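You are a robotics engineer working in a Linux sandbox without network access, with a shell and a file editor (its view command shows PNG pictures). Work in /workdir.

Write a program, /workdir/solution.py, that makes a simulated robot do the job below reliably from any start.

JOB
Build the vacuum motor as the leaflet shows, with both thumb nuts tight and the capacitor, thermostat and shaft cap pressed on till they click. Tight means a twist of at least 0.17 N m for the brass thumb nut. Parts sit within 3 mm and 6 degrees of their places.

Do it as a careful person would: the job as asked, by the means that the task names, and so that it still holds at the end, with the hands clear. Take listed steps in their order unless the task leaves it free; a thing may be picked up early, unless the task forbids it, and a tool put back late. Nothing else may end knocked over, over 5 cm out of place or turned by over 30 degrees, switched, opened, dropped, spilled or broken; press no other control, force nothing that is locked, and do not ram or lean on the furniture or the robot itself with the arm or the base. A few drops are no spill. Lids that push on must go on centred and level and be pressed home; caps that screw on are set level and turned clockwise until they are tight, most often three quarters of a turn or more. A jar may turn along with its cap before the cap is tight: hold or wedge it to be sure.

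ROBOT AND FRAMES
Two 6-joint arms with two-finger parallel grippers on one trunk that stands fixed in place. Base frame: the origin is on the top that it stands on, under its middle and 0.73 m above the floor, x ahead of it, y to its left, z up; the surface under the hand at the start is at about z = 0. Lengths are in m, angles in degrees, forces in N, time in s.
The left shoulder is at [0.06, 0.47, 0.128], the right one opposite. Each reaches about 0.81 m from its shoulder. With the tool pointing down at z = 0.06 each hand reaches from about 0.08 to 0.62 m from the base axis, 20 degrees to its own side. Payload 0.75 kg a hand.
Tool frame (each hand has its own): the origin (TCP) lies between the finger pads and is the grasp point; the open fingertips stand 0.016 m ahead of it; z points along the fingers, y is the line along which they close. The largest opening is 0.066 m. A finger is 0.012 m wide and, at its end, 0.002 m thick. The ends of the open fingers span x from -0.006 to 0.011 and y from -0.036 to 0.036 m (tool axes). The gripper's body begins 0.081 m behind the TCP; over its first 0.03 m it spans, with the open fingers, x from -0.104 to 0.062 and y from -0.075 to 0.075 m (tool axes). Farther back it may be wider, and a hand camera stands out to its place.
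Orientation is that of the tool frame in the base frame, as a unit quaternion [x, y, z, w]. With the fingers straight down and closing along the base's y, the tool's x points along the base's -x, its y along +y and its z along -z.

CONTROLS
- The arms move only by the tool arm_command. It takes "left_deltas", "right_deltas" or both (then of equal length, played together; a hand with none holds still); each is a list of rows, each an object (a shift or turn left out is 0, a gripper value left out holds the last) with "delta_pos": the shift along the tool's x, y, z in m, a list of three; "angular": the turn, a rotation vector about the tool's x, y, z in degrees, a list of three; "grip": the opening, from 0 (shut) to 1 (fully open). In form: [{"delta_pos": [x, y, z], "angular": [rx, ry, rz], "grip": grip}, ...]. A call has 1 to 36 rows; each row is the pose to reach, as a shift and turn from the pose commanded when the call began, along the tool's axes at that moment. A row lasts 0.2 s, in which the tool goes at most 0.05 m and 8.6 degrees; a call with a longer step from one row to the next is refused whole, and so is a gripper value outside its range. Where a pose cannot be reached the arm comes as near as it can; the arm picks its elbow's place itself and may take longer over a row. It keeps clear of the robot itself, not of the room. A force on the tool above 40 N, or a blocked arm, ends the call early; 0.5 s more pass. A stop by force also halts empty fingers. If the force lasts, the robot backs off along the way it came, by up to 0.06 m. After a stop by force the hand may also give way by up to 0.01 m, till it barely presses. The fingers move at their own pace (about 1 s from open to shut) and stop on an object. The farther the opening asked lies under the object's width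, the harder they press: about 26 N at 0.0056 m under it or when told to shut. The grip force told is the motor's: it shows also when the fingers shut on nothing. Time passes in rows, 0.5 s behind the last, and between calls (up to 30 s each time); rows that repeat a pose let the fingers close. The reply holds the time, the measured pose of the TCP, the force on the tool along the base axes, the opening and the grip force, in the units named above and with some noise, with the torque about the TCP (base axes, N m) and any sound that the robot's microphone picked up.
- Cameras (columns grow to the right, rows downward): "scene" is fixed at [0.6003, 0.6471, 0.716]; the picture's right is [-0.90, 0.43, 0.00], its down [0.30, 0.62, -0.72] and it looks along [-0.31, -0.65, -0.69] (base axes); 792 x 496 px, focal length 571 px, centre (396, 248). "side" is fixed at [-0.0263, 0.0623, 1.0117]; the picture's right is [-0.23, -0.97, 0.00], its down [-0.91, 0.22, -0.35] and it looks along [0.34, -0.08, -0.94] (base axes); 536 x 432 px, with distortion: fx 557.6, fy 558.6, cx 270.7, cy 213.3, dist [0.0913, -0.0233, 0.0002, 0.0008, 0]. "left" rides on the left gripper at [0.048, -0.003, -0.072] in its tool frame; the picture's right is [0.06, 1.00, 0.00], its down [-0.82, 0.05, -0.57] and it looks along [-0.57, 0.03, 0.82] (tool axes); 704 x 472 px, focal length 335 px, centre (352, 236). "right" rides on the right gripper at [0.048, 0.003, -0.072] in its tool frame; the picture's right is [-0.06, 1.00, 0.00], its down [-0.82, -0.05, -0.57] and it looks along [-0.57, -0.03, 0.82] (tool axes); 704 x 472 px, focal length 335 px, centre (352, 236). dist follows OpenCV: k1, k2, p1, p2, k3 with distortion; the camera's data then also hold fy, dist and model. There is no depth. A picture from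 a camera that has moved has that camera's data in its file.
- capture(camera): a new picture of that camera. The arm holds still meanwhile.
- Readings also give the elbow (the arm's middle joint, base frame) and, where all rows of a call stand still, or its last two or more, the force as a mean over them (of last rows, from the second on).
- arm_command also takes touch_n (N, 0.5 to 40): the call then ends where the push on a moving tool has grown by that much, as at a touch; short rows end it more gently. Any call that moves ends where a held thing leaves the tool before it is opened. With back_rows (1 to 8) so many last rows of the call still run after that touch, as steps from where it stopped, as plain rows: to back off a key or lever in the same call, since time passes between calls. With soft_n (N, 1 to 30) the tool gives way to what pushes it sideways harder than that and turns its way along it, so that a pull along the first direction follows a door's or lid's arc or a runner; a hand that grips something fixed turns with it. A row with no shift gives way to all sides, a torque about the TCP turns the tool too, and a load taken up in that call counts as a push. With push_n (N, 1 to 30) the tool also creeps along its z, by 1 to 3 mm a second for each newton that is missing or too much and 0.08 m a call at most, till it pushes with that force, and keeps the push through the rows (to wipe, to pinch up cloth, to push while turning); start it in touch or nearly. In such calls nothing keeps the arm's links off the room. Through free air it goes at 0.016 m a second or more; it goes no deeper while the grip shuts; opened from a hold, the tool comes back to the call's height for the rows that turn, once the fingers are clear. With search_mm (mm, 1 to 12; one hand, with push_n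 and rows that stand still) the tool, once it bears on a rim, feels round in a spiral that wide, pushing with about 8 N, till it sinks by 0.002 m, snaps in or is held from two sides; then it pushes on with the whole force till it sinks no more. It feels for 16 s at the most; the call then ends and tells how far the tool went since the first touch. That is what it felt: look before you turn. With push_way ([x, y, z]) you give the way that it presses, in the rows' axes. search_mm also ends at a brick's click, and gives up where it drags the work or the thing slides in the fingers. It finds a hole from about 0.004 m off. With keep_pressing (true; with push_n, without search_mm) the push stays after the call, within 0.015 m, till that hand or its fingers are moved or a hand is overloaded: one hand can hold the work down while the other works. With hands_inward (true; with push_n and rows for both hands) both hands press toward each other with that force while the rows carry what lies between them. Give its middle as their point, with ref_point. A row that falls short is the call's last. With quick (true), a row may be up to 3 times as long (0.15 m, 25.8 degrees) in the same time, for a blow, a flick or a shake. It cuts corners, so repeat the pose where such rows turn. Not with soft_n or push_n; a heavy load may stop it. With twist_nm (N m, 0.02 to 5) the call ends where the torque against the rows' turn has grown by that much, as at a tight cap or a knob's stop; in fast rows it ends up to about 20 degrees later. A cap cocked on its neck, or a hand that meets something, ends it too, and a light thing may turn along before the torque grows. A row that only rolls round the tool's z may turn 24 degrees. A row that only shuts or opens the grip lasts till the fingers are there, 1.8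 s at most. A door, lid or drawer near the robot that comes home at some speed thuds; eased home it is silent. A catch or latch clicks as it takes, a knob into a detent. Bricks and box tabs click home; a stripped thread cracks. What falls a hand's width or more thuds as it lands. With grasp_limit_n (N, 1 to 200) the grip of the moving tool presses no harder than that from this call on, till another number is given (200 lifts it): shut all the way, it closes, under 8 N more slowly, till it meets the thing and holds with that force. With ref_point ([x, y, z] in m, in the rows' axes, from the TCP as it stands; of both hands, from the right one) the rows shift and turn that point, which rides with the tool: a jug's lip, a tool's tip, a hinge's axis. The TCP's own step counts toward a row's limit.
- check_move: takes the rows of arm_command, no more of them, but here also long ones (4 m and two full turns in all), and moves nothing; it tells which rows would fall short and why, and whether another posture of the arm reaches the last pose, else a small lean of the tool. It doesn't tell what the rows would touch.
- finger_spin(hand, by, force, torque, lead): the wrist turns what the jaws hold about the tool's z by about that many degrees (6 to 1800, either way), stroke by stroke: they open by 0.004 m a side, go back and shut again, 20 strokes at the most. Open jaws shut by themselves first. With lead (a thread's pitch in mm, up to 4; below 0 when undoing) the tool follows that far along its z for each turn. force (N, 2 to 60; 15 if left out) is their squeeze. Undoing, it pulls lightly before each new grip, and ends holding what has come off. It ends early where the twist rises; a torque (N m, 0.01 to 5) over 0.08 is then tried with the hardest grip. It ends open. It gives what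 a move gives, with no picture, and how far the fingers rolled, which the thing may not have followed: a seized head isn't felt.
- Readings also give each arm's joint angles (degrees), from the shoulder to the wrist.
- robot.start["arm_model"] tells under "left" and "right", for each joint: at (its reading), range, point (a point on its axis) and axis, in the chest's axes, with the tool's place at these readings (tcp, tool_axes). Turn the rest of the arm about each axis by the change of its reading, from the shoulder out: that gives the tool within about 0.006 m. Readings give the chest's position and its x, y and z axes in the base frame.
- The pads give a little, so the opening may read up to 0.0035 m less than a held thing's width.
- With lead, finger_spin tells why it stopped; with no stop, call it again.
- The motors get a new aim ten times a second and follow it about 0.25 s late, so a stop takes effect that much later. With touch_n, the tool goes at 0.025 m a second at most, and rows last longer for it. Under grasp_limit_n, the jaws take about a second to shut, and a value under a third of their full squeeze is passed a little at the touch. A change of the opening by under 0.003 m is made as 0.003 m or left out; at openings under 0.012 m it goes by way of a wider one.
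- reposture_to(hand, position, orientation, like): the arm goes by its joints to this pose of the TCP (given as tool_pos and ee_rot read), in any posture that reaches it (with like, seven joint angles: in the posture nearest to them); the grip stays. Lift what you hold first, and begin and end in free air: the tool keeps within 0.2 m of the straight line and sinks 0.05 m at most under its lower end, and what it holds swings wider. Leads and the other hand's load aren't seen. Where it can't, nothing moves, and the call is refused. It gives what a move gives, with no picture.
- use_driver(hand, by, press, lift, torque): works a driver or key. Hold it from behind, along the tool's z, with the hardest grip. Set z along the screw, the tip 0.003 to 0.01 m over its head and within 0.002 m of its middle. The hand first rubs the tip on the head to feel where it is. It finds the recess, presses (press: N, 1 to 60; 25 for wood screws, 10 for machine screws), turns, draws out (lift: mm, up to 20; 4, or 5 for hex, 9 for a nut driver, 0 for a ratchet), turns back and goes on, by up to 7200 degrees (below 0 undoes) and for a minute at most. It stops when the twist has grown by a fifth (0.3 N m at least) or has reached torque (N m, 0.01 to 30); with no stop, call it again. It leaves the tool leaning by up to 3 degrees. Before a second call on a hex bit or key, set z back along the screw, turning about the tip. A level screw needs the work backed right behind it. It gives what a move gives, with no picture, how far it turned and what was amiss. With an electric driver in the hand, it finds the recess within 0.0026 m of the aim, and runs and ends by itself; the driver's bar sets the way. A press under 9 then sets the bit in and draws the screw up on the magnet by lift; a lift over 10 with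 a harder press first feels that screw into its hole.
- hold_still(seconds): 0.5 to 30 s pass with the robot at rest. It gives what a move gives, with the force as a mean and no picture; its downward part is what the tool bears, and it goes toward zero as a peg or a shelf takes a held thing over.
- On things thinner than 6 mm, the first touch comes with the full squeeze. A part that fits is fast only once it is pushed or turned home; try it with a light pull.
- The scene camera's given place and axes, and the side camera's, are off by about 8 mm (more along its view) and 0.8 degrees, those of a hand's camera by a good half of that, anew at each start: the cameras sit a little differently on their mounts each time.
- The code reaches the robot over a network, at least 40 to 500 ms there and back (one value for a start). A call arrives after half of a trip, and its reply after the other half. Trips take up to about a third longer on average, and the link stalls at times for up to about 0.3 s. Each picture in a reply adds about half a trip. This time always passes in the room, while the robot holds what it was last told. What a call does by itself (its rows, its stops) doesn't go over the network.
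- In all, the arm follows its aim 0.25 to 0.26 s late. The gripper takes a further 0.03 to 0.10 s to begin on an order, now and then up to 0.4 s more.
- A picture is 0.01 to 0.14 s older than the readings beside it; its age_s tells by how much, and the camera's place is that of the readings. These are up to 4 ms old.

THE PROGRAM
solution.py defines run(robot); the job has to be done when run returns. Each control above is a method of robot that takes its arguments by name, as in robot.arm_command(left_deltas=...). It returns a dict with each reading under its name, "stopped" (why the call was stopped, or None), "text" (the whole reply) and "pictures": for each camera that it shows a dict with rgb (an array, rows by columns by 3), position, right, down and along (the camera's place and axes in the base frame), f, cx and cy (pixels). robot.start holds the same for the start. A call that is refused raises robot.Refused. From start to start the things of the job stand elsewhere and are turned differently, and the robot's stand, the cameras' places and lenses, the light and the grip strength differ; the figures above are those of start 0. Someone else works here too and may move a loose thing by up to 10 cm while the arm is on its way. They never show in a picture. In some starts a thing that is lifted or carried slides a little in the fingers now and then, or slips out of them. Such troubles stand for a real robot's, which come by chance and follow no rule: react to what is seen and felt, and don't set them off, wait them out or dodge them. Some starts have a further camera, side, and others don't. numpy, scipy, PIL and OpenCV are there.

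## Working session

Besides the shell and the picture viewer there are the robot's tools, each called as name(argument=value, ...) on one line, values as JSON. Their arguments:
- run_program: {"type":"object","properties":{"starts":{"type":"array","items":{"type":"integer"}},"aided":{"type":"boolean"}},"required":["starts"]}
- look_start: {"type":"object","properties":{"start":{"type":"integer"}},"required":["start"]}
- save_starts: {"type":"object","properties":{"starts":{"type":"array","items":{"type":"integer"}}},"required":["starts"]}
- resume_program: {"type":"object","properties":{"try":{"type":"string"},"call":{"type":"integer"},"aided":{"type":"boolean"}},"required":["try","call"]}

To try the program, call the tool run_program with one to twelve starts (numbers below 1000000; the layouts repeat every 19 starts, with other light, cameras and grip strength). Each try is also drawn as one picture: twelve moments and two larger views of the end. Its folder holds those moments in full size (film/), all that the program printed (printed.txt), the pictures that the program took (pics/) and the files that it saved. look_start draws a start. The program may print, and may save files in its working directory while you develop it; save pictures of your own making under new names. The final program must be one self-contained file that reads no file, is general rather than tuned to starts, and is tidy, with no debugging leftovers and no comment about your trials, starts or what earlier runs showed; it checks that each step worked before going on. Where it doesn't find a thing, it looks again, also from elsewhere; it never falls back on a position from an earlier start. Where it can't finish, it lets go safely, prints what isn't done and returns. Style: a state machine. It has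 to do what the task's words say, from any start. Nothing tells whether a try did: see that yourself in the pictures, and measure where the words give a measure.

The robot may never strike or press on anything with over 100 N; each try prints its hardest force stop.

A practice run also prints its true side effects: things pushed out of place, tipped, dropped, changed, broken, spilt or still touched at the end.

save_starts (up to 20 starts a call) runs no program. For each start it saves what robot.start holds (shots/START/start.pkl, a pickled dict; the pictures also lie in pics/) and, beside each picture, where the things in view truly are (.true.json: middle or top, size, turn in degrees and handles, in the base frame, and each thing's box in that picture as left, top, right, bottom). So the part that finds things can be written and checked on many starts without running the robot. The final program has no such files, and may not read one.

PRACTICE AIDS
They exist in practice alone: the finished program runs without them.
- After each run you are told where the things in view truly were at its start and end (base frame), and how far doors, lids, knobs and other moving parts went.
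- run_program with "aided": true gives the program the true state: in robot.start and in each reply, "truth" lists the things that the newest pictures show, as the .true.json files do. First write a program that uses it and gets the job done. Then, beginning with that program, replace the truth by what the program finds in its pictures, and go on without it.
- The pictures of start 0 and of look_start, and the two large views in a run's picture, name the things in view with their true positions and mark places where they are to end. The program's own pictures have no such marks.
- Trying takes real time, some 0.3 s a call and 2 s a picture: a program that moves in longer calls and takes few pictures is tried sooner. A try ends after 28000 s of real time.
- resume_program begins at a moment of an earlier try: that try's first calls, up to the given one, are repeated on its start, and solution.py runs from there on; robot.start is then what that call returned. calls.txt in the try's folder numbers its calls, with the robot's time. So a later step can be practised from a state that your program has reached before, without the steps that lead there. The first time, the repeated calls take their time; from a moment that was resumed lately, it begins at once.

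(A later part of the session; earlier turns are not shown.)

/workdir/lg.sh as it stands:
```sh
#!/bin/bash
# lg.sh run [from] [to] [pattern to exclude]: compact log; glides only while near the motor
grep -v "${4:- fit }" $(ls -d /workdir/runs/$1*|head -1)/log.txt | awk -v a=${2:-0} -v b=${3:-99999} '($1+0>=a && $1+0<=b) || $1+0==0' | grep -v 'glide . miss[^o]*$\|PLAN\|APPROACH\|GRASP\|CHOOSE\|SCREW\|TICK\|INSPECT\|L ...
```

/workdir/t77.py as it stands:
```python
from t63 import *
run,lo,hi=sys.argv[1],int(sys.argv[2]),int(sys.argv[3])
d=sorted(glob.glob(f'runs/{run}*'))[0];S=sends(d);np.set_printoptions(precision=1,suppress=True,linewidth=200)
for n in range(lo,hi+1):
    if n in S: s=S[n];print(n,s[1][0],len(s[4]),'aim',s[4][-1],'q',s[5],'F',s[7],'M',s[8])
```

run_program(starts=[61,62,63,64,65,66,67,68,69,70,71,72])

```text
start 61: the program ran to its end; ended at 1791 s after 1116 calls; force stops 0; side effects: none; picture: runs/046_start61/film.png
truly, at the start (base frame, m): motor housing middle [0.317, -0.075, 0.092], turned -89.0 degrees; ball bearing middle [0.18, 0.054, 0.006], turned 131.0 degrees; ball bearing middle [0.244, -0.296, 0.018], turned -76.0 degrees; long steel spacer middle [0.21, 0.129, 0.028], turned -87.0 degrees; short nylon spacer middle [0.288, -0.255, 0.022], turned 29.0 degrees; long steel spacer middle [0.297, 0.211, 0.028], turned -84.0 degrees; short nylon spacer middle [0.349, -0.451, 0.022], turned -30.0 degrees; field coil middle [0.466, 0.26, 0.03], turned -49.0 degrees; armature middle [0.478, 0.014, 0.031], turned 6.0 degrees; brush plate middle [0.401, 0.144, 0.029], turned 90.0 degrees; carbon brush middle [0.454, -0.098, 0.021], turned -71.0 degrees; carbon brush middle [0.332, -0.233, 0.021], turned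 -146.0 degrees; end bracket middle [0.468, -0.188, 0.019], turned 94.0 degrees; cooling fan middle [0.323, -0.399, 0.024], turned -95.0 degrees; brass thumb nut middle [0.488, -0.401, 0.023], turned 27.0 degrees; brass thumb nut middle [0.339, -0.313, 0.023], turned -105.0 degrees
truly, at the end (base frame, m): motor housing middle [0.315, -0.076, 0.092], turned -89.0 degrees; ball bearing middle [0.315, -0.075, 0.062], turned 51.0 degrees; ball bearing middle [0.315, -0.076, 0.164], turned -61.0 degrees; long steel spacer middle [0.314, -0.037, 0.072], turned -167.0 degrees; short nylon spacer middle [0.314, -0.037, 0.142], turned 62.0 degrees; long steel spacer middle [0.316, -0.114, 0.072], turned -35.0 degrees; field coil middle [0.316, -0.075, 0.099], turned -89.0 degrees; armature middle [0.315, -0.075, 0.124], turned 45.0 degrees; brush plate middle [0.315, -0.076, 0.127], turned -89.0 degrees; carbon brush middle [0.347, -0.075, 0.142], turned -88.0 degrees; carbon brush middle [0.283, -0.077, 0.142], turned 91.0 degrees; end bracket middle [0.314, -0.076, 0.159], turned 91.0 degrees; cooling fan middle [0.315, -0.076, 0.182], turned -88.0 degrees; brass thumb nut middle [0.316, -0.114, 0.169], turned 72.0 degrees; brass thumb nut middle [0.314, -0.038, 0.169], turned -87.0 degrees; red shaft cap middle [0.315, -0.076, 0.202], turned -82.0 degrees
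The motor is built; the thumb nuts took 0.28 and 0.30 N m.
calls 1116 t 1790.6

start 62: the program ran to its end; ended at 1736 s after 1100 calls; force stops 0; side effects: none; picture: runs/046_start62/film.png
truly, at the start (base frame, m): motor housing middle [0.27, 0.04, 0.092], turned -90.0 degrees; ball bearing middle [0.348, 0.397, 0.018], turned -162.0 degrees; ball bearing middle [0.171, -0.108, 0.018], turned -121.0 degrees; long steel spacer middle [0.209, 0.418, 0.028], turned -21.0 degrees; short nylon spacer middle [0.243, 0.143, 0.022], turned 88.0 degrees; long steel spacer middle [0.129, 0.279, 0.016], turned -130.0 degrees; short nylon spacer middle [0.213, -0.124, 0.022], turned 20.0 degrees; field coil middle [0.31, 0.315, 0.03], turned -90.0 degrees; armature middle [0.4, 0.076, 0.031], turned -160.0 degrees; brush plate middle [0.41, 0.255, 0.029], turned -90.0 degrees; carbon brush middle [0.435, -0.028, 0.021], turned 99.0 degrees; carbon brush middle [0.314, -0.128, 0.021], turned -176.0 degrees; end bracket middle [0.406, -0.16, 0.019], turned 141.0 degrees; cooling fan middle [0.427, -0.273, 0.024], turned -43.0 degrees; brass thumb nut middle [0.226, -0.187, 0.023], turned 35.0 degrees; brass thumb nut middle [0.363, -0.25, 0.023], turned -10.0 degrees
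truly, at the end (base frame, m): motor housing middle [0.27, 0.041, 0.092], turned -90.0 degrees; ball bearing middle [0.269, 0.042, 0.164], turned 137.0 degrees; ball bearing middle [0.27, 0.041, 0.062], turned -44.0 degrees; long steel spacer middle [0.269, 0.003, 0.072], turned -151.0 degrees; short nylon spacer middle [0.27, 0.079, 0.142], turned 47.0 degrees; long steel spacer middle [0.269, 0.079, 0.072], turned -15.0 degrees; short nylon spacer middle [0.27, 0.003, 0.142], turned 17.0 degrees; field coil middle [0.269, 0.042, 0.099], turned -90.0 degrees; armature middle [0.269, 0.041, 0.124], turned -41.0 degrees; brush plate middle [0.269, 0.042, 0.127], turned -90.0 degrees; carbon brush middle [0.3, 0.041, 0.142], turned -91.0 degrees; carbon brush middle [0.237, 0.042, 0.142], turned 90.0 degrees; end bracket middle [0.269, 0.042, 0.159], turned 89.0 degrees; cooling fan middle [0.269, 0.041, 0.182], turned 2.0 degrees; brass thumb nut middle [0.27, 0.079, 0.169], turned 67.0 degrees; brass thumb nut middle [0.269, 0.003, 0.169], turned 30.0 degrees
TROUBLE 83 thermostat approach the part is not where it was
The motor is built; the thumb nuts took 0.28 and 0.28 N m.
calls 1100 t 1736.2

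start 63: the program ran to its end; ended at 1887 s after 1183 calls; force stops 0; side effects: none; picture: runs/046_start63/film.png
truly, at the start (base frame, m): motor housing middle [0.27, 0.09, 0.092], turned -90.0 degrees; ball bearing middle [0.307, 0.337, 0.018], turned 79.0 degrees; ball bearing middle [0.206, -0.084, 0.018], turned -111.0 degrees; long steel spacer middle [0.242, 0.352, 0.028], turned -179.0 degrees; short nylon spacer middle [0.153, 0.107, 0.01], turned -14.0 degrees; long steel spacer middle [0.173, 0.317, 0.028], turned 123.0 degrees; short nylon spacer middle [0.155, -0.007, 0.01], turned -165.0 degrees; field coil middle [0.354, 0.471, 0.026], turned -4.0 degrees; armature middle [0.291, 0.225, 0.031], turned 18.0 degrees; brush plate middle [0.41, 0.305, 0.029], turned -90.0 degrees; carbon brush middle [0.424, 0.006, 0.021], turned -26.0 degrees; carbon brush middle [0.385, -0.113, 0.021], turned 178.0 degrees; end bracket middle [0.417, 0.113, 0.019], turned -82.0 degrees; cooling fan middle [0.286, -0.218, 0.024], turned -34.0 degrees; brass thumb nut middle [0.215, -0.172, 0.023], turned 87.0 degrees; brass thumb nut middle [0.371, -0.237, 0.023], turned -141.0 degrees
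truly, at the end (base frame, m): motor housing middle [0.269, 0.092, 0.092], turned -90.0 degrees; ball bearing middle [0.269, 0.092, 0.164], turned 46.0 degrees; long steel spacer middle [0.269, 0.053, 0.072], turned -33.0 degrees; long steel spacer middle [0.269, 0.13, 0.072], turned -140.0 degrees; short nylon spacer middle [0.268, 0.053, 0.142], turned 119.0 degrees; field coil middle [0.27, 0.092, 0.099], turned -91.0 degrees; armature middle [0.269, 0.092, 0.124], turned 136.0 degrees; brush plate middle [0.268, 0.091, 0.127], turned -91.0 degrees; carbon brush middle [0.236, 0.091, 0.142], turned 90.0 degrees; carbon brush middle [0.3, 0.091, 0.142], turned -90.0 degrees; end bracket middle [0.269, 0.092, 0.159], turned -91.0 degrees; cooling fan middle [0.269, 0.092, 0.182], turned -91.0 degrees; brass thumb nut middle [0.27, 0.13, 0.169], turned 118.0 degrees; brass thumb nut middle [0.269, 0.054, 0.169], turned -100.0 degrees; red shaft cap middle [0.269, 0.092, 0.202], turned 161.0 degrees; yellow capacitor middle [0.229, 0.118, 0.068], turned 89.0 degrees
The motor is built; the thumb nuts took 0.29 and 0.27 N m.
calls 1183 t 1886.5

start 64: the program ran to its end; ended at 2354 s after 1480 calls; force stops 0; side effects: none; picture: runs/046_start64/film.png
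truly, at the start (base frame, m): motor housing middle [0.27, 0.04, 0.092], turned -90.0 degrees; ball bearing middle [0.325, 0.27, 0.018], turned -177.0 degrees; ball bearing middle [0.187, -0.155, 0.018], turned -4.0 degrees; long steel spacer middle [0.125, 0.35, 0.016], turned 39.0 degrees; short nylon spacer middle [0.249, -0.172, 0.022], turned 64.0 degrees; long steel spacer middle [0.174, 0.254, 0.028], turned 173.0 degrees; short nylon spacer middle [0.194, -0.113, 0.022], turned -67.0 degrees; field coil middle [0.385, 0.404, 0.03], turned 134.0 degrees; armature middle [0.285, -0.096, 0.031], turned 96.0 degrees; brush plate middle [0.41, 0.255, 0.029], turned -90.0 degrees; carbon brush middle [0.451, 0.088, 0.021], turned -136.0 degrees; carbon brush middle [0.43, 0.0, 0.021], turned -77.0 degrees; end bracket middle [0.395, -0.121, 0.019], turned 77.0 degrees; cooling fan middle [0.392, -0.285, 0.024], turned 159.0 degrees; brass thumb nut middle [0.322, -0.284, 0.023], turned -96.0 degrees; brass thumb nut middle [0.322, -0.339, 0.023], turned -40.0 degrees
truly, at the end (base frame, m): motor housing middle [0.271, 0.038, 0.092], turned -91.0 degrees; ball bearing middle [0.271, 0.038, 0.164], turned 154.0 degrees; ball bearing middle [0.271, 0.038, 0.062], turned -108.0 degrees; long steel spacer middle [0.27, -0.001, 0.072], turned -62.0 degrees; short nylon spacer middle [0.271, 0.0, 0.142], turned 75.0 degrees; long steel spacer middle [0.271, 0.076, 0.072], turned -85.0 degrees; short nylon spacer middle [0.271, 0.076, 0.142], turned -53.0 degrees; field coil middle [0.271, 0.038, 0.099], turned 90.0 degrees; armature middle [0.271, 0.038, 0.124], turned 154.0 degrees; brush plate middle [0.271, 0.037, 0.127], turned -91.0 degrees; carbon brush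 middle [0.303, 0.036, 0.142], turned -91.0 degrees; carbon brush middle [0.239, 0.037, 0.142], turned 90.0 degrees; end bracket middle [0.271, 0.038, 0.159], turned -91.0 degrees; cooling fan middle [0.271, 0.038, 0.182], turned -135.0 degrees; brass thumb nut middle [0.271, 0.076, 0.169], turned 156.0 degrees; brass thumb nut middle [0.27, 0.0, 0.169], turned -107.0 degrees
TROUBLE 280 bearing insert the part does not go in
TROUBLE 733 end bracket grasp the part is not in the fingers
TROUBLE 851 thumb nut bring the part slipped
TROUBLE 1110 thumb nut bring the part slipped
The motor is built; the thumb nuts took 0.36 and 0.29 N m.
calls 1480 t 2353.5

start 65: the program ran to its end; ended at 1701 s after 1073 calls; force stops 0; side effects: none; picture: runs/046_start65/film.png
truly, at the start (base frame, m): motor housing middle [0.32, -0.01, 0.092], turned -90.0 degrees; ball bearing middle [0.206, 0.114, 0.013], turned 90.0 degrees; ball bearing middle [0.205, -0.082, 0.012], turned -47.0 degrees; long steel spacer middle [0.182, 0.215, 0.016], turned 180.0 degrees; short nylon spacer middle [0.227, -0.2, 0.022], turned -149.0 degrees; long steel spacer middle [0.241, 0.176, 0.028], turned -11.0 degrees; short nylon spacer middle [0.23, -0.245, 0.022], turned 135.0 degrees; field coil middle [0.356, 0.303, 0.03], turned 95.0 degrees; armature middle [0.371, 0.19, 0.03], turned -128.0 degrees; brush plate middle [0.46, 0.205, 0.029], turned -90.0 degrees; carbon brush middle [0.433, -0.172, 0.021], turned 179.0 degrees; carbon brush middle [0.404, -0.233, 0.021], turned -163.0 degrees; end bracket middle [0.478, -0.066, 0.019], turned -92.0 degrees; cooling fan middle [0.414, -0.348, 0.024], turned 105.0 degrees; brass thumb nut middle [0.206, 0.064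, 0.012], turned 170.0 degrees; brass thumb nut middle [0.278, -0.239, 0.023], turned 54.0 degrees
truly, at the end (base frame, m): motor housing middle [0.321, -0.008, 0.092], turned -89.0 degrees; ball bearing middle [0.321, -0.007, 0.164], turned -105.0 degrees; ball bearing middle [0.321, -0.007, 0.062], turned 143.0 degrees; long steel spacer middle [0.322, -0.046, 0.072], turned -138.0 degrees; short nylon spacer middle [0.32, 0.03, 0.142], turned -134.0 degrees; long steel spacer middle [0.319, 0.03, 0.072], turned 105.0 degrees; short nylon spacer middle [0.321, -0.046, 0.142], turned 134.0 degrees; field coil middle [0.32, -0.007, 0.099], turned 91.0 degrees; armature middle [0.321, -0.007, 0.124], turned 24.0 degrees; brush plate middle [0.321, -0.007, 0.127], turned -89.0 degrees; carbon brush middle [0.289, -0.007, 0.142], turned 91.0 degrees; carbon brush middle [0.353, -0.006, 0.142], turned -90.0 degrees; end bracket middle [0.321, -0.007, 0.159], turned -90.0 degrees; cooling fan middle [0.321, -0.007, 0.182], turned 135.0 degrees; brass thumb nut middle [0.32, 0.03, 0.169], turned -76.0 degrees; brass thumb nut middle [0.321, -0.046, 0.169], turned 52.0 degrees
The motor is built; the thumb nuts took 0.30 and 0.31 N m.
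calls 1073 t 1701.2

start 66: the program ran to its end; ended at 1816 s after 1137 calls; force stops 0; side effects: none; picture: runs/046_start66/film.png
truly, at the start (base frame, m): motor housing middle [0.32, 0.09, 0.092], turned -90.0 degrees; ball bearing middle [0.289, 0.218, 0.018], turned 167.0 degrees; ball bearing middle [0.203, 0.098, 0.012], turned -110.0 degrees; long steel spacer middle [0.185, 0.27, 0.016], turned 33.0 degrees; short nylon spacer middle [0.247, -0.05, 0.022], turned 12.0 degrees; long steel spacer middle [0.25, 0.408, 0.028], turned -87.0 degrees; short nylon spacer middle [0.375, -0.183, 0.022], turned -8.0 degrees; field coil middle [0.385, 0.451, 0.03], turned -58.0 degrees; armature middle [0.49, 0.197, 0.031], turned 164.0 degrees; brush plate middle [0.46, 0.305, 0.029], turned -90.0 degrees; carbon brush middle [0.464, 0.103, 0.021], turned -150.0 degrees; carbon brush middle [0.495, -0.117, 0.021], turned 170.0 degrees; end bracket middle [0.46, -0.008, 0.019], turned 93.0 degrees; cooling fan middle [0.44, -0.154, 0.024], turned -178.0 degrees; brass thumb nut middle [0.236, -0.085, 0.023], turned 90.0 degrees; brass thumb nut middle [0.419, -0.269, 0.023], turned -125.0 degrees
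truly, at the end (base frame, m): motor housing middle [0.32, 0.09, 0.092], turned -91.0 degrees; ball bearing middle [0.32, 0.09, 0.164], turned 133.0 degrees; ball bearing middle [0.32, 0.09, 0.062], turned -106.0 degrees; long steel spacer middle [0.321, 0.128, 0.072], turned 144.0 degrees; short nylon spacer middle [0.321, 0.128, 0.142], turned 37.0 degrees; long steel spacer middle [0.319, 0.051, 0.072], turned 35.0 degrees; short nylon spacer middle [0.319, 0.052, 0.142], turned 18.0 degrees; field coil middle [0.32, 0.09, 0.099], turned -91.0 degrees; armature middle [0.32, 0.09, 0.124], turned -46.0 degrees; brush plate middle [0.319, 0.089, 0.127], turned -91.0 degrees; carbon brush middle [0.288, 0.09, 0.142], turned 89.0 degrees; carbon brush middle [0.351, 0.089, 0.142], turned -92.0 degrees; end bracket middle [0.32, 0.09, 0.159], turned 89.0 degrees; cooling fan middle [0.319, 0.09, 0.182], turned 179.0 degrees; brass thumb nut middle [0.32, 0.128, 0.169], turned 79.0 degrees; brass thumb nut middle [0.319, 0.052, 0.169], turned -67.0 degrees
The motor is built; the thumb nuts took 0.31 and 0.28 N m.
calls 1137 t 1815.8

start 67: the program ran to its end; ended at 1967 s after 1097 calls; force stops 0; side effects: none; picture: runs/046_start67/film.png
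truly, at the start (base frame, m): motor housing middle [0.298, 0.053, 0.092], turned -90.0 degrees; ball bearing middle [0.191, 0.174, 0.018], turned 11.0 degrees; ball bearing middle [0.18, -0.172, 0.018], turned 92.0 degrees; long steel spacer middle [0.24, 0.204, 0.028], turned -155.0 degrees; short nylon spacer middle [0.349, -0.271, 0.022], turned -31.0 degrees; long steel spacer middle [0.149, 0.278, 0.008], turned -90.0 degrees; short nylon spacer middle [0.222, -0.158, 0.022], turned 138.0 degrees; field coil middle [0.313, 0.357, 0.03], turned -93.0 degrees; armature middle [0.322, 0.249, 0.031], turned 61.0 degrees; brush plate middle [0.41, 0.255, 0.029], turned -90.0 degrees; carbon brush middle [0.349, -0.17, 0.021], turned 151.0 degrees; carbon brush middle [0.333, -0.062, 0.021], turned -158.0 degrees; end bracket middle [0.425, -0.045, 0.019], turned -105.0 degrees; cooling fan middle [0.444, -0.211, 0.024], turned -98.0 degrees; brass thumb nut middle [0.411, -0.294, 0.023], turned -9.0 degrees; brass thumb nut middle [0.195, -0.228, 0.023], turned 121.0 degrees
truly, at the end (base frame, m): motor housing middle [0.298, 0.053, 0.092], turned -90.0 degrees; ball bearing middle [0.298, 0.053, 0.062], turned -174.0 degrees; long steel spacer middle [0.298, 0.091, 0.072], turned 104.0 degrees; short nylon spacer middle [0.299, 0.016, 0.142], turned 26.0 degrees; long steel spacer middle [0.298, 0.015, 0.072], turned -64.0 degrees; short nylon spacer middle [0.299, 0.091, 0.142], turned 159.0 degrees; field coil middle [0.298, 0.053, 0.099], turned -90.0 degrees; armature middle [0.298, 0.053, 0.124], turned -43.0 degrees; brush plate middle [0.299, 0.053, 0.127], turned -90.0 degrees; carbon brush middle [0.331, 0.053, 0.142], turned -90.0 degrees; carbon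 brush middle [0.267, 0.053, 0.142], turned 90.0 degrees; end bracket middle [0.298, 0.053, 0.159], turned -91.0 degrees; cooling fan middle [0.298, 0.053, 0.182], turned -88.0 degrees; brass thumb nut middle [0.298, 0.015, 0.169], turned 22.0 degrees; brass thumb nut middle [0.298, 0.091, 0.169], turned 159.0 degrees; red shaft cap middle [0.298, 0.053, 0.202], turned -44.0 degrees
The motor is built; the thumb nuts took 0.33 and 0.30 N m.
calls 1097 t 1967.3

start 68: the program ran to its end; ended at 1909 s after 1065 calls; force stops 0; side effects: none; picture: runs/046_start68/film.png
truly, at the start (base frame, m): motor housing middle [0.27, 0.04, 0.092], turned -90.0 degrees; ball bearing middle [0.158, 0.048, 0.013], turned 121.0 degrees; ball bearing middle [0.17, -0.179, 0.018], turned -17.0 degrees; long steel spacer middle [0.119, 0.23, 0.016], turned -35.0 degrees; short nylon spacer middle [0.337, -0.284, 0.022], turned 54.0 degrees; long steel spacer middle [0.279, 0.429, 0.016], turned -170.0 degrees; short nylon spacer middle [0.215, -0.152, 0.022], turned 176.0 degrees; field coil middle [0.389, 0.41, 0.03], turned -27.0 degrees; armature middle [0.421, 0.039, 0.03], turned 18.0 degrees; brush plate middle [0.416, 0.264, 0.029], turned 92.0 degrees; carbon brush middle [0.331, -0.115, 0.021], turned 14.0 degrees; carbon brush middle [0.449, -0.085, 0.021], turned -42.0 degrees; end bracket middle [0.385, -0.11, 0.019], turned -90.0 degrees; cooling fan middle [0.366, -0.208, 0.024], turned 12.0 degrees; brass thumb nut middle [0.215, -0.198, 0.023], turned 175.0 degrees; brass thumb nut middle [0.401, -0.281, 0.023], turned 167.0 degrees
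truly, at the end (base frame, m): motor housing middle [0.271, 0.041, 0.092], turned -90.0 degrees; ball bearing middle [0.271, 0.041, 0.062], turned 135.0 degrees; ball bearing middle [0.271, 0.041, 0.164], turned -30.0 degrees; long steel spacer middle [0.271, 0.079, 0.072], turned -114.0 degrees; short nylon spacer middle [0.27, 0.003, 0.142], turned 90.0 degrees; long steel spacer middle [0.271, 0.002, 0.072], turned 100.0 degrees; short nylon spacer middle [0.271, 0.079, 0.142], turned -167.0 degrees; field coil middle [0.27, 0.042, 0.099], turned -90.0 degrees; armature middle [0.271, 0.041, 0.124], turned 168.0 degrees; brush plate middle [0.272, 0.041, 0.127], turned 90.0 degrees; carbon brush middle [0.24, 0.042, 0.142], turned 90.0 degrees; carbon brush middle [0.304, 0.041, 0.142], turned -91.0 degrees; end bracket middle [0.271, 0.042, 0.159], turned -91.0 degrees; cooling fan middle [0.271, 0.041, 0.182], turned 41.0 degrees; brass thumb nut middle [0.271, 0.079, 0.169], turned -180.0 degrees; brass thumb nut middle [0.271, 0.003, 0.169], turned -153.0 degrees
TROUBLE 174 bearing approach the part is not where it was
The motor is built; the thumb nuts took 0.30 and 0.30 N m.
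calls 1065 t 1908.9

start 69: the program ran to its end; ended at 2049 s after 1376 calls; force stops 1, the hardest at 40 N; side effects: none; picture: runs/046_start69/film.png
truly, at the start (base frame, m): motor housing middle [0.32, -0.01, 0.092], turned -90.0 degrees; ball bearing middle [0.193, -0.014, 0.006], turned -62.0 degrees; ball bearing middle [0.208, -0.139, 0.013], turned 110.0 degrees; long steel spacer middle [0.246, 0.253, 0.028], turned 127.0 degrees; short nylon spacer middle [0.329, -0.404, 0.01], turned 86.0 degrees; long steel spacer middle [0.192, 0.364, 0.016], turned 12.0 degrees; short nylon spacer middle [0.496, -0.313, 0.022], turned 179.0 degrees; field coil middle [0.448, 0.326, 0.03], turned 163.0 degrees; armature middle [0.456, 0.011, 0.031], turned -169.0 degrees; brush plate middle [0.451, 0.174, 0.029], turned -97.0 degrees; carbon brush middle [0.318, 0.19, 0.021], turned 124.0 degrees; carbon brush middle [0.378, -0.227, 0.021], turned -9.0 degrees; end bracket middle [0.468, -0.125, 0.019], turned 92.0 degrees; cooling fan middle [0.402, -0.4, 0.02], turned 173.0 degrees; brass thumb nut middle [0.476, -0.268, 0.023], turned 161.0 degrees; brass thumb nut middle [0.376, -0.288, 0.023], turned -132.0 degrees
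truly, at the end (base frame, m): motor housing middle [0.317, -0.006, 0.092], turned -88.0 degrees; ball bearing middle [0.317, -0.007, 0.062], turned -13.0 degrees; ball bearing middle [0.317, -0.007, 0.164], turned 5.0 degrees; long steel spacer middle [0.316, 0.031, 0.072], turned -146.0 degrees; short nylon spacer middle [0.318, -0.044, 0.142], turned -151.0 degrees; long steel spacer middle [0.318, -0.045, 0.072], turned 158.0 degrees; short nylon spacer middle [0.315, 0.032, 0.142], turned -114.0 degrees; field coil middle [0.317, -0.007, 0.099], turned 92.0 degrees; armature middle [0.317, -0.007, 0.124], turned 59.0 degrees; brush plate middle [0.318, -0.007, 0.127], turned -88.0 degrees; carbon brush middle [0.286, -0.008, 0.142], turned 93.0 degrees; carbon brush middle [0.35, -0.006, 0.142], turned -87.0 degrees; end bracket middle [0.317, -0.007, 0.159], turned 92.0 degrees; cooling fan middle [0.317, -0.007, 0.182], turned -45.0 degrees; brass thumb nut middle [0.319, -0.044, 0.169], turned -171.0 degrees; brass thumb nut middle [0.316, 0.032, 0.169], turned -139.0 degrees
TROUBLE 63 thermostat approach the part is not where it was
TROUBLE 348 armature grasp the part is not in the fingers
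TROUBLE 767 thumb nut centre the arm was stopped
The motor is built; the thumb nuts took 0.27 and 0.25 N m.
calls 1376 t 2048.6

start 70: the program ran to its end; ended at 2078 s after 1298 calls; force stops 0; side effects: none; picture: runs/046_start70/film.png
truly, at the start (base frame, m): motor housing middle [0.27, 0.04, 0.092], turned -90.0 degrees; ball bearing middle [0.156, 0.128, 0.013], turned -24.0 degrees; ball bearing middle [0.258, 0.15, 0.018], turned -54.0 degrees; long steel spacer middle [0.219, 0.43, 0.016], turned 118.0 degrees; short nylon spacer middle [0.344, -0.208, 0.022], turned 139.0 degrees; long steel spacer middle [0.148, 0.34, 0.016], turned -47.0 degrees; short nylon spacer middle [0.307, -0.353, 0.008], turned 176.0 degrees; field coil middle [0.431, 0.356, 0.03], turned -179.0 degrees; armature middle [0.385, 0.161, 0.03], turned -162.0 degrees; brush plate middle [0.41, 0.255, 0.029], turned -90.0 degrees; carbon brush middle [0.274, -0.179, 0.021], turned 111.0 degrees; carbon brush middle [0.355, -0.099, 0.021], turned 17.0 degrees; end bracket middle [0.425, -0.036, 0.019], turned 73.0 degrees; cooling fan middle [0.373, -0.289, 0.024], turned -163.0 degrees; brass thumb nut middle [0.119, -0.102, 0.011], turned -46.0 degrees; brass thumb nut middle [0.261, -0.137, 0.023], turned -100.0 degrees
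truly, at the end (base frame, m): motor housing middle [0.275, 0.039, 0.092], turned -87.0 degrees; ball bearing middle [0.275, 0.038, 0.164], turned 92.0 degrees; ball bearing middle [0.275, 0.038, 0.062], turned -88.0 degrees; long steel spacer middle [0.277, 0.0, 0.072], turned 20.0 degrees; short nylon spacer middle [0.273, 0.077, 0.142], turned -176.0 degrees; long steel spacer middle [0.274, 0.076, 0.072], turned 29.0 degrees; short nylon spacer middle [0.277, 0.001, 0.142], turned 168.0 degrees; field coil middle [0.274, 0.038, 0.099], turned -87.0 degrees; armature middle [0.275, 0.038, 0.124], turned 0.0 degrees; brush plate middle [0.275, 0.038, 0.127], turned -88.0 degrees; carbon brush middle [0.307, 0.039, 0.142], turned -87.0 degrees; carbon brush middle [0.243, 0.037, 0.142], turned 92.0 degrees; end bracket middle [0.274, 0.039, 0.159], turned 92.0 degrees; cooling fan middle [0.275, 0.038, 0.182], turned -131.0 degrees; brass thumb nut middle [0.277, 0.001, 0.169], turned 33.0 degrees; brass thumb nut middle [0.273, 0.076, 0.169], turned -83.0 degrees
TROUBLE 225 steel spacer approach the part is not where it was
TROUBLE 271 steel spacer grasp the arm was stopped
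TROUBLE 403 field coil grasp the part is not in the fingers
The motor is built; the thumb nuts took 0.27 and 0.22 N m.
calls 1298 t 2077.6

start 71: the program ran to its end; ended at 2220 s after 1117 calls; force stops 0; side effects: none; picture: runs/046_start71/film.png
truly, at the start (base frame, m): motor housing middle [0.32, 0.04, 0.092], turned -90.0 degrees; ball bearing middle [0.229, 0.15, 0.018], turned -40.0 degrees; ball bearing middle [0.379, -0.255, 0.018], turned 65.0 degrees; long steel spacer middle [0.219, 0.359, 0.028], turned 8.0 degrees; short nylon spacer middle [0.461, -0.258, 0.022], turned -76.0 degrees; long steel spacer middle [0.236, 0.313, 0.028], turned -78.0 degrees; short nylon spacer middle [0.245, -0.166, 0.022], turned -143.0 degrees; field coil middle [0.391, 0.439, 0.025], turned 99.0 degrees; armature middle [0.482, 0.091, 0.03], turned 139.0 degrees; brush plate middle [0.377, 0.257, 0.029], turned -136.0 degrees; carbon brush middle [0.466, 0.002, 0.021], turned -155.0 degrees; carbon brush middle [0.371, -0.175, 0.021], turned 152.0 degrees; end bracket middle [0.485, -0.16, 0.019], turned 82.0 degrees; cooling fan middle [0.321, -0.354, 0.017], turned -108.0 degrees; brass thumb nut middle [0.243, -0.083, 0.023], turned -163.0 degrees; brass thumb nut middle [0.407, -0.337, 0.023], turned -38.0 degrees
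truly, at the end (base frame, m): motor housing middle [0.322, 0.039, 0.092], turned -91.0 degrees; ball bearing middle [0.322, 0.04, 0.062], turned -92.0 degrees; ball bearing middle [0.321, 0.04, 0.164], turned 92.0 degrees; long steel spacer middle [0.321, 0.001, 0.072], turned 143.0 degrees; short nylon spacer middle [0.321, 0.001, 0.142], turned -46.0 degrees; long steel spacer middle [0.322, 0.077, 0.072], turned 2.0 degrees; short nylon spacer middle [0.323, 0.077, 0.142], turned -132.0 degrees; field coil middle [0.322, 0.04, 0.099], turned 90.0 degrees; armature middle [0.322, 0.04, 0.124], turned -88.0 degrees; brush plate middle [0.322, 0.039, 0.127], turned -90.0 degrees; carbon brush middle [0.291, 0.039, 0.142], turned 89.0 degrees; carbon brush middle [0.355, 0.039, 0.142], turned -90.0 degrees; end bracket middle [0.321, 0.04, 0.159], turned 89.0 degrees; cooling fan middle [0.322, 0.04, 0.182], turned -3.0 degrees; brass thumb nut middle [0.322, 0.077, 0.169], turned -138.0 degrees; brass thumb nut middle [0.321, 0.001, 0.169], turned -94.0 degrees
TROUBLE 893 thumb nut screw the part slipped
The motor is built; the thumb nuts took 0.29 and 0.35 N m.
calls 1117 t 2219.8

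start 72: the program ran to its end; ended at 1754 s after 1097 calls; force stops 0; side effects: none; picture: runs/046_start72/film.png
truly, at the start (base frame, m): motor housing middle [0.339, -0.004, 0.092], turned 139.0 degrees; ball bearing middle [0.174, -0.152, 0.018], turned -74.0 degrees; ball bearing middle [0.17, -0.207, 0.018], turned 110.0 degrees; long steel spacer middle [0.249, 0.303, 0.028], turned -97.0 degrees; short nylon spacer middle [0.221, -0.05, 0.022], turned -93.0 degrees; long steel spacer middle [0.193, 0.362, 0.028], turned -180.0 degrees; short nylon spacer middle [0.345, -0.291, 0.022], turned -138.0 degrees; field coil middle [0.31, 0.265, 0.03], turned -90.0 degrees; armature middle [0.274, 0.122, 0.031], turned -6.0 degrees; brush plate middle [0.41, 0.205, 0.029], turned -90.0 degrees; carbon brush middle [0.281, -0.135, 0.021], turned 42.0 degrees; carbon brush middle [0.285, -0.19, 0.021], turned -90.0 degrees; end bracket middle [0.414, -0.201, 0.019], turned 29.0 degrees; cooling fan middle [0.271, -0.375, 0.024], turned 144.0 degrees; brass thumb nut middle [0.203, 0.021, 0.023], turned -70.0 degrees; brass thumb nut middle [0.125, -0.109, 0.011], turned 179.0 degrees
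truly, at the end (base frame, m): motor housing middle [0.339, -0.004, 0.092], turned 138.0 degrees; ball bearing middle [0.339, -0.005, 0.164], turned 98.0 degrees; long steel spacer middle [0.367, -0.03, 0.072], turned -110.0 degrees; short nylon spacer middle [0.366, -0.029, 0.142], turned -61.0 degrees; long steel spacer middle [0.31, 0.021, 0.072], turned 34.0 degrees; short nylon spacer middle [0.311, 0.021, 0.142], turned -147.0 degrees; field coil middle [0.339, -0.005, 0.099], turned -42.0 degrees; armature middle [0.339, -0.004, 0.124], turned -40.0 degrees; brush plate middle [0.34, -0.004, 0.127], turned 138.0 degrees; carbon brush middle [0.361, 0.02, 0.142], turned -42.0 degrees; carbon brush middle [0.318, -0.027, 0.142], turned 138.0 degrees; end bracket middle [0.34, -0.004, 0.159], turned 137.0 degrees; cooling fan middle [0.339, -0.005, 0.182], turned -177.0 degrees; brass thumb nut middle [0.367, -0.03, 0.169], turned -59.0 degrees; brass thumb nut middle [0.311, 0.021, 0.169], turned -51.0 degrees; red shaft cap middle [0.339, -0.004, 0.202], turned -94.0 degrees
The motor is built; the thumb nuts took 0.35 and 0.31 N m.
calls 1097 t 1753.7
```

```bash
cd /workdir && ./sm.sh 046 | grep "==\|\[\|TTT\| T C T\|- -" | cut -c1-330; python3 - <<'E'
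import cv2,glob,numpy as np
ims=[]
for d in sorted(glob.glob('/workdir/runs/046_*')):
    im=cv2.imread(sorted(glob.glob(d+'/film/*.png'))[-1]);print(im.shape,end=' ')
    ims.append(im)
E
```

```text
== 046_start61
228-270 75s steel spa: r30* I L - - +
270-308 63s steel spa: r45* I L - - +
340-398 107s armature: r-50* r50* I W ww I sssL - - - +
625-842 295s thumb nut: r5* I w W wL C C C C C C C C C C C C C C T C T - +
842-1013 238s thumb nut: r5* I L C C C C C C C C C T C T - +
== 046_start62
0-150 286s thermosta: l45 r10* r10* [83!e part is not where it was] r-5* I W wwL p12 p17 + +
623-818 267s thumb nut: r10 l5* I W wwL C C C C C C C C C T C T + -
818-996 229s thumb nut: r5* I L C C C C C C C T C C C T C T - +
== 046_start63
341-407 121s armature: l100 l100 r40* I I L - - +
638-821 253s thumb nut: r10 l5* I L C C C C C C C C C T C T + -
821-1062 319s thumb nut: r10 l5* I L C C C C C C C C C C C C C C T C T + -
== 046_start64
184-364 292s bearing: l40* I ssswswsswswswsw [280!the part does not go in] l40* I sL + +
717-817 157s end brack: r20* v [733!part is not in the fingers] r-20* v I slid ww I L + +
817-1096 415s thumb nut: r10 l5* [851 stopped in row 8 (left hand): the held thing left the tool; ] [851!the part slipped] r100 slid r50 l10* I sL C C C C C C C C C T + -
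1096-1381 413s thumb nut: r5* [1110 stopped in row 6 (right hand): the held thing left the tool;] [1110!the part slipped] r45 l5* I L C C C C C C C C C C C C T C T + -
== 046_start65
634-806 231s thumb nut: l5* I L C C C C C C C C C T C T + -
806-974 224s thumb nut: r5* I sL C C C C C C C C C T C T - +
== 046_start66
340-406 122s armature: l100 slid l40* l40* I I L - - +
629-797 231s thumb nut: l5* I sL C C C C C C C C C T C T + -
797-1034 322s thumb nut: r10 l5* slid I sssL C C C C C C C C C C C C C T C T + -
== 046_start67
330-397 130s armature: l100 l100 slid l50* I I sL - - +
440-476 69s brush: r20* I L - - - +
798-983 266s thumb nut: r10* I L C C C C C C C C C T C T - +
== 046_start68
167-240 151s bearing: l-110 [174!e part is not where it was] l-40* I L + +
593-786 310s thumb nut: r10 l5* I L C C C C C C C C C T C T + -
786-967 270s thumb nut: r5* I L C C C C C C C C C T C T - +
== 046_start69
0-152 267s thermosta: l50 [63!e part is not where it was] l50 l10* I L p12 p17 + -
335-436 175s armature: l-50* [348!part is not in the fingers] l50* I I sL - +
641-1094 548s thumb nut: r10* I ssL C C C C C C C C C [767 stopped in row 5 (right hand): the force on the tool passed ] [767!the arm was stopped] C C C C C C C C C C C C C T C T C T - +
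1094-1276 235s thumb nut: r5* I L C C C C C C C C C T C T C T - +
== 046_start70
217-350 238s steel spa: r-40* [225!e part is not where it was] l30* [271 None ["left hand out of reach, approached as far as the arm ] [271!the arm was stopped] l-40* I L + +
389-485 161s field coi: l5* [403!part is not in the fingers] l-10* I L + +
485-565 147s armature: l-80 l40* slid I I ss W wssL - - +
768-952 254s thumb nut: r10 l10* I sL C C C C C C C C C T C T + -
952-1193 336s thumb nut: r140 r50 slid r5* I L C C C C C C C C C T C T C W T C T - +
== 046_start71
595-762 298s thumb nut: l10* I L C C C C C C C C C T C T + -
762-1013 444s thumb nut: r10* I L C C C C C C C [893 stopped in row 2 (right hand): the held thing left the tool;] [893!the part slipped] C C T - +
== 046_start72
(400, 640, 3) (400, 640, 3) (400, 640, 3) (400, 640, 3) (400, 640, 3) (400, 640, 3) (400, 640, 3) (400, 640, 3) (400, 640, 3) (400, 640, 3) (400, 640, 3) (400, 640, 3) 
```

```bash
cd /workdir && cat > ends.py <<'E'
"end views of a batch from the last inspect pictures: ends.py RUN"
import cv2,glob,numpy as np,sys
ims=[]
for d in sorted(glob.glob(f'/workdir/runs/{sys.argv[1]}_*')):
    im=cv2.imread(sorted(glob.glob(d+'/film/*.png'))[-1])[20:260,170:490]
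    im=cv2.resize(im,(400,300),interpolation=cv2.INTER_CUBIC);cv2.putText(im,d.split('_')[-1],(4,16),0,.55,(0,255,255),2);ims.append(im)
while len(ims)%4: ims.append(ims[0]*0)
cv2.imwrite('/workdir/v/a.png',np.vstack([np.hstack(ims[i:i+4]) for i in range(0,len(ims),4)]))
E
python3 ends.py 046; for r in 61 62 63 64 65 66 67 68 69 70 71 72; do echo "== $r"; grep -A3 "TIGHTEN" runs/046_start$r/log.txt | grep stroke | sed 's/ tips\[[^]]*\]//;s/  */ /g' | cut -c1-110; done
```

```text
== 61
826 1374s stroke sw57 2243 w20.3 tw 10 11 14 15 21 17 18 23 20 26 24 27
837 1385s stroke sw69 2243 w20.3 tw 17 22 29 27
994 1608s stroke sw99 2198 w20.7 tw 9 8 9 10 16 16 17 18 21 24 20 15
1008 1623s stroke sw102 2198 w20.3 tw 24 23 15 12 6 4 12 22 29 30
== 62
792 1319s stroke sw102 2187 w20.2 tw 14 15 14 16 20 20 21 22 23 23 26 12
813 1339s stroke sw102 2187 w20.5 tw 23 20 18 9 9 12 16 19 24 28 28
918 1492s stroke sw105 1732 w20.5 tw 5 7 1 4 4 6 6 4 8 4 6 6
984 1562s stroke sw99 2232 w20.5 tw 6 12 11 13 14 20 19 19 25 24 26 29
991 1569s stroke sw105 2232 w20.5 tw 22 24 32
== 63
808 1349s stroke sw102 2208 w20.4 tw 15 10 9 3 9 15 15 19 18 18 19 28
816 1357s stroke sw105 2208 w20.4 tw 14 19 31 27
1047 1667s stroke sw63 2250 w20.7 tw 16 16 14 19 18 21 22 20 20 11 10 6
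1057 1677s stroke sw69 2250 w20.4 tw -0 8 13 22 25 30
== 64
1091 1776s stroke sw105 2157 w20.4 tw 17 15 15 26 18 26 27 33 28 34 37
1363 2172s stroke sw63 2345 w20.9 tw 18 19 21 20 30 31 30 32 29 26 19 19
1376 2189s stroke sw60 2345 w20.3 tw 26 20 14 8 5 23 26 25 34
== 65
788 1283s stroke sw102 2244 w20.4 tw 10 9 9 10 17 16 12 10 9 10 18 13
801 1296s stroke sw105 2244 w20.4 tw 15 18 21 22 24 26 26 27 33
960 1510s stroke sw102 2247 w20.4 tw 17 15 13 20 17 19 11 12 10 11 21 28
969 1519s stroke sw102 2247 w20.4 tw 9 24 25 28 33
== 66
781 1307s stroke sw105 2223 w20.6 tw 18 17 19 22 23 28 24 33 26 20 22 14
792 1318s stroke sw111 2223 w20.4 tw 22 5 17 17 23 30 32
1021 1631s stroke sw63 2250 w20.3 tw 13 14 21 21 18 22 23 27 17 18 15 10
1029 1641s stroke sw60 2250 w20.3 tw 13 18 23 33
== 67
793 1481s stroke sw99 2188 w20.2 tw 15 10 19 18 24 27 27 25 32 34
969 1737s stroke sw105 2279 w20.4 tw 13 15 21 14 5 22 15 25 17 24 23 25
978 1747s stroke sw96 2279 w20.4 tw 20 28 24 28 31
== 68
774 1445s stroke sw93 2212 w20.5 tw 10 13 12 14 16 17 18 18 26 29 27 28
781 1453s stroke sw96 2212 w20.5 tw 17 26 34
955 1715s stroke sw99 2308 w20.5 tw 6 13 12 11 16 10 18 22 24 24 27 27
962 1724s stroke sw99 2308 w20.5 tw 20 29 30
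== 69
1051 1607s stroke sw45 2565 w20.7 tw 5 13 16 13 19 16 19 25 21 21 20 11
1070 1626s stroke sw42 2601 w20.7 tw 17 15 10 5 -5 10 15 21 22 20 25 25
1089 1644s stroke sw42 2601 w20.7 tw 15 13 13 4 9 -5 12 15 20 19 25 28
1246 1854s stroke sw102 2246 w20.7 tw 9 12 5 11 14 17 19 19 26 27 27 27
1262 1870s stroke sw108 2282 w18.3 tw 27 21 23 14 13 16 22 19 25 18 3 11
1271 1880s stroke sw93 2282 w21.1 tw 26 23
== 70
937 1547s stroke sw108 2204 w20.7 tw 6 3 15 12 15 16 19 18 22 27 24 20
947 1558s stroke sw99 2204 w20.7 tw 23 30 24
1147 1850s stroke sw96 2287 w20.5 tw 8 3 16 11 13 16 19 16 17 28 31 25
1163 1867s stroke sw105 2323 w11.7 tw 15 25 21 13 12 15 17 23 23 24 23 2
1182 1886s stroke sw96 2359 w20.5 tw 23 22 24 20 12 19 10 11 5 10 18 18
1188 1893s stroke sw105 2359 w20.5 tw 19 26
== 71
745 1540s stroke sw102 2187 w20.9 tw 14 17 17 16 22 24 27 28 31 26 22 19
757 1557s stroke sw102 2187 w20.1 tw 19 19 17 11 15 25 27 32
1008 2001s stroke sw111 1785 w20.5 tw 20 23 32 38
== 72
790 1287s stroke sw102 2294 w20.7 tw 19 21 22 27 23 24 33 37
992 1582s stroke sw96 2330 w20.3 tw 16 20 21 24 27 36
```

View /workdir/v/a.png

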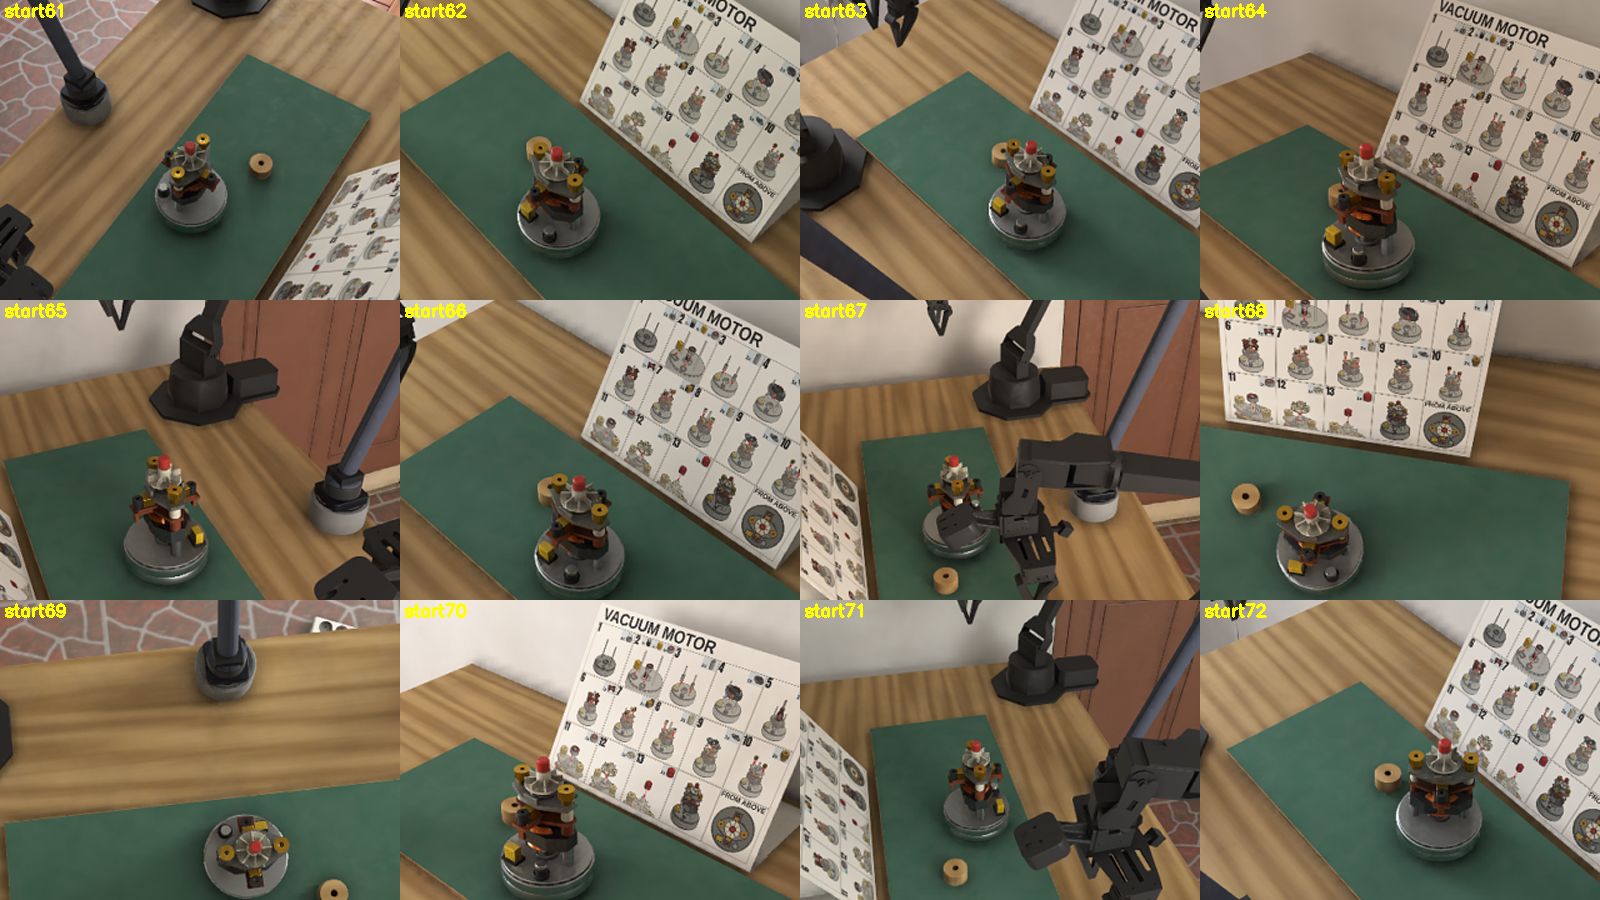

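```bash
cd /workdir && W=200 ./lg.sh 046_start69 735 790 " fit " | head -50; python3 t77.py 046_start69 755 768; echo; W=190 ./lg.sh 046_start70 262 272 NOTHING; python3 t77.py 046_start70 266 271
```

```text
0 0s SURVEY thermostat cpu2 15:45 66MB
742 1240s stroke sw48 909 tips[0.9 0.2 4.6] w20.7 tw 7 2 3
742 1240s CENTRE thumb nut cpu290 16:15 167MB
746 1244s off [-5.1 -0.1 -10.1] [-1. 3.8 -1.3] F[12.6, 22.9, 6.6] w27.7 
749 1247s off [-4.8 -0.5 -13.5] [-0.9 4.1 -1.3] F[2.5, 5.7, 4.8] w27.7 
752 1249s off [-5.1 -0.8 -9.8] [-1. 3.9 -1.4] F[12.3, 23.1, 6.7] w27.7 
755 1252s off [-5.6 -0.6 -19.1] [-0.9 4.5 -1.3] F[4.7, 11.6, 5.7] w27.7 
763 1262s stroke sw39 1026 tips[-0.3 0.5 -8.5] w20.3 tw 1 5 6
763 1262s CENTRE thumb nut cpu292 16:16 167MB
767 1267s ! arm_command stopped in row 5 (right hand): the force on the tool passed its limit at 40 N (the readings are from after the stop); the commanded pose is now the measured one ['stopped in ro
767 1267s TROUBLE the arm was stopped
767 1267s RECOVER thumb nut cpu293 16:16 174MB
774 1277s SEARCH thumb nut cpu293 16:16 174MB
755 r 5 aim [62.  40.8 34.8  2.6 96.1 -3.5] q [61.7 41.5 35.5  2.7 95.7 -3.6] F [4.7, 11.6, 5.7] M [-0.19, -0.01, 0.0]
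756 r 1 aim [61.8 39.8 35.1  2.6 95.8 -3.6] q [61.7 41.7 34.9  2.7 96.3 -3.5] F [3.0, 7.7, 2.2] M [-0.18, -0.02, 0.0]
758 r 5 aim [ 61.8  39.8  35.1   2.6  95.8 -48. ] q [ 61.7  41.5  35.2   2.7  95.9 -47.6] F [2.4, 5.8, 0.0] M [0.08, 0.01, -0.04]
759 r 3 aim [61.8 39.8 35.1  2.6 95.8 -9. ] q [61.8 41.3 35.5  2.8 95.8 -9.7] F [-7.5, -13.8, -6.4] M [0.15, -0.24, 0.0]
760 r 4 aim [ 61.8  39.8  35.1   2.6  95.8 -48. ] q [ 61.7  41.3  35.2   2.7  96.1 -47.6] F [-2.4, -6.0, 0.3] M [0.22, 0.05, -0.02]
761 r 3 aim [61.8 39.8 35.1  2.6 95.8 -9. ] q [61.7 41.3 35.1  2.8 96.3 -9.7] F [2.9, 5.5, 2.1] M [-0.16, 0.17, 0.06]
762 r 4 aim [ 61.8  39.8  35.1   2.6  95.8 -48. ] q [ 61.7  41.3  35.8   2.7  95.3 -47.7] F [-2.3, -3.1, -2.4] M [0.23, -0.16, -0.02]
763 r 3 aim [61.8 39.8 35.1  2.6 95.8 -9. ] q [61.8 41.6 35.5  2.7 95.9 -9.8] F [8.7, 15.2, 3.2] M [-0.27, -0.1, 0.04]
764 r 1 aim [61.9 39.9 35.   2.6 96.  -9.7] q [61.8 41.5 35.6  2.7 95.8 -9.7] F [-4.2, -8.4, -4.4] M [0.05, -0.29, -0.04]
765 r 1 aim [61.9 39.9 35.   2.6 96.  -9.7] q [61.5 41.5 35.7  2.8 95.8 -9.7] F [-3.4, -7.7, -10.0] M [0.16, -0.25, -0.06]
768 r 1 aim [61.9 40.4 34.9  2.3 97.1 -9.4] q [61.9 41.6 35.5  2.3 97.1 -9.4] F [3.6, 9.4, 1.3] M [-0.14, -0.05, -0.04]

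0 0s SURVEY thermostat cpu2 15:45 66MB
265 446s move left lean 30 16.0 cost 2.7 goal
270 485s seen steel spacer q1.48 lead 1.45 n0 at [153.6 337.4 15.4] moved [-0.4 0.9 -1.] 1deg tilt 0 
271 486s ! arm_command None ["left hand out of reach, approached as far as the arm can: row 2 (row 2: the arm would meet the robot's body; short by 0.011 m and 0.0 degrees)"]
271 486s TROUBLE the arm was stopped
271 486s RECOVER steel spacer cpu137 15:58 188MB
266 l 27 aim [-30.5  -8.  130.6 -12.3  85.3 152.1] q [-30.2  -7.9 130.5 -12.2  85.4 152.2] F [1.5, -1.1, 2.8] M [0.13, 0.14, -0.01]
268 l 6 aim [-34.1 -23.5 120.5 -14.5 107.9 141.7] q [-33.4 -22.9 121.5 -14.2 107.6 142.4] F [0.6, 0.1, -6.2] M [-0.09, -0.33, 0.05]
269 l 13 aim [-33.9 -11.9 139.5 -14.2  79.7 150.6] q [-33.7 -11.6 139.2 -13.7  79.9 150.4] F [2.0, -0.2, 4.4] M [0.2, 0.22, -0.08]
```

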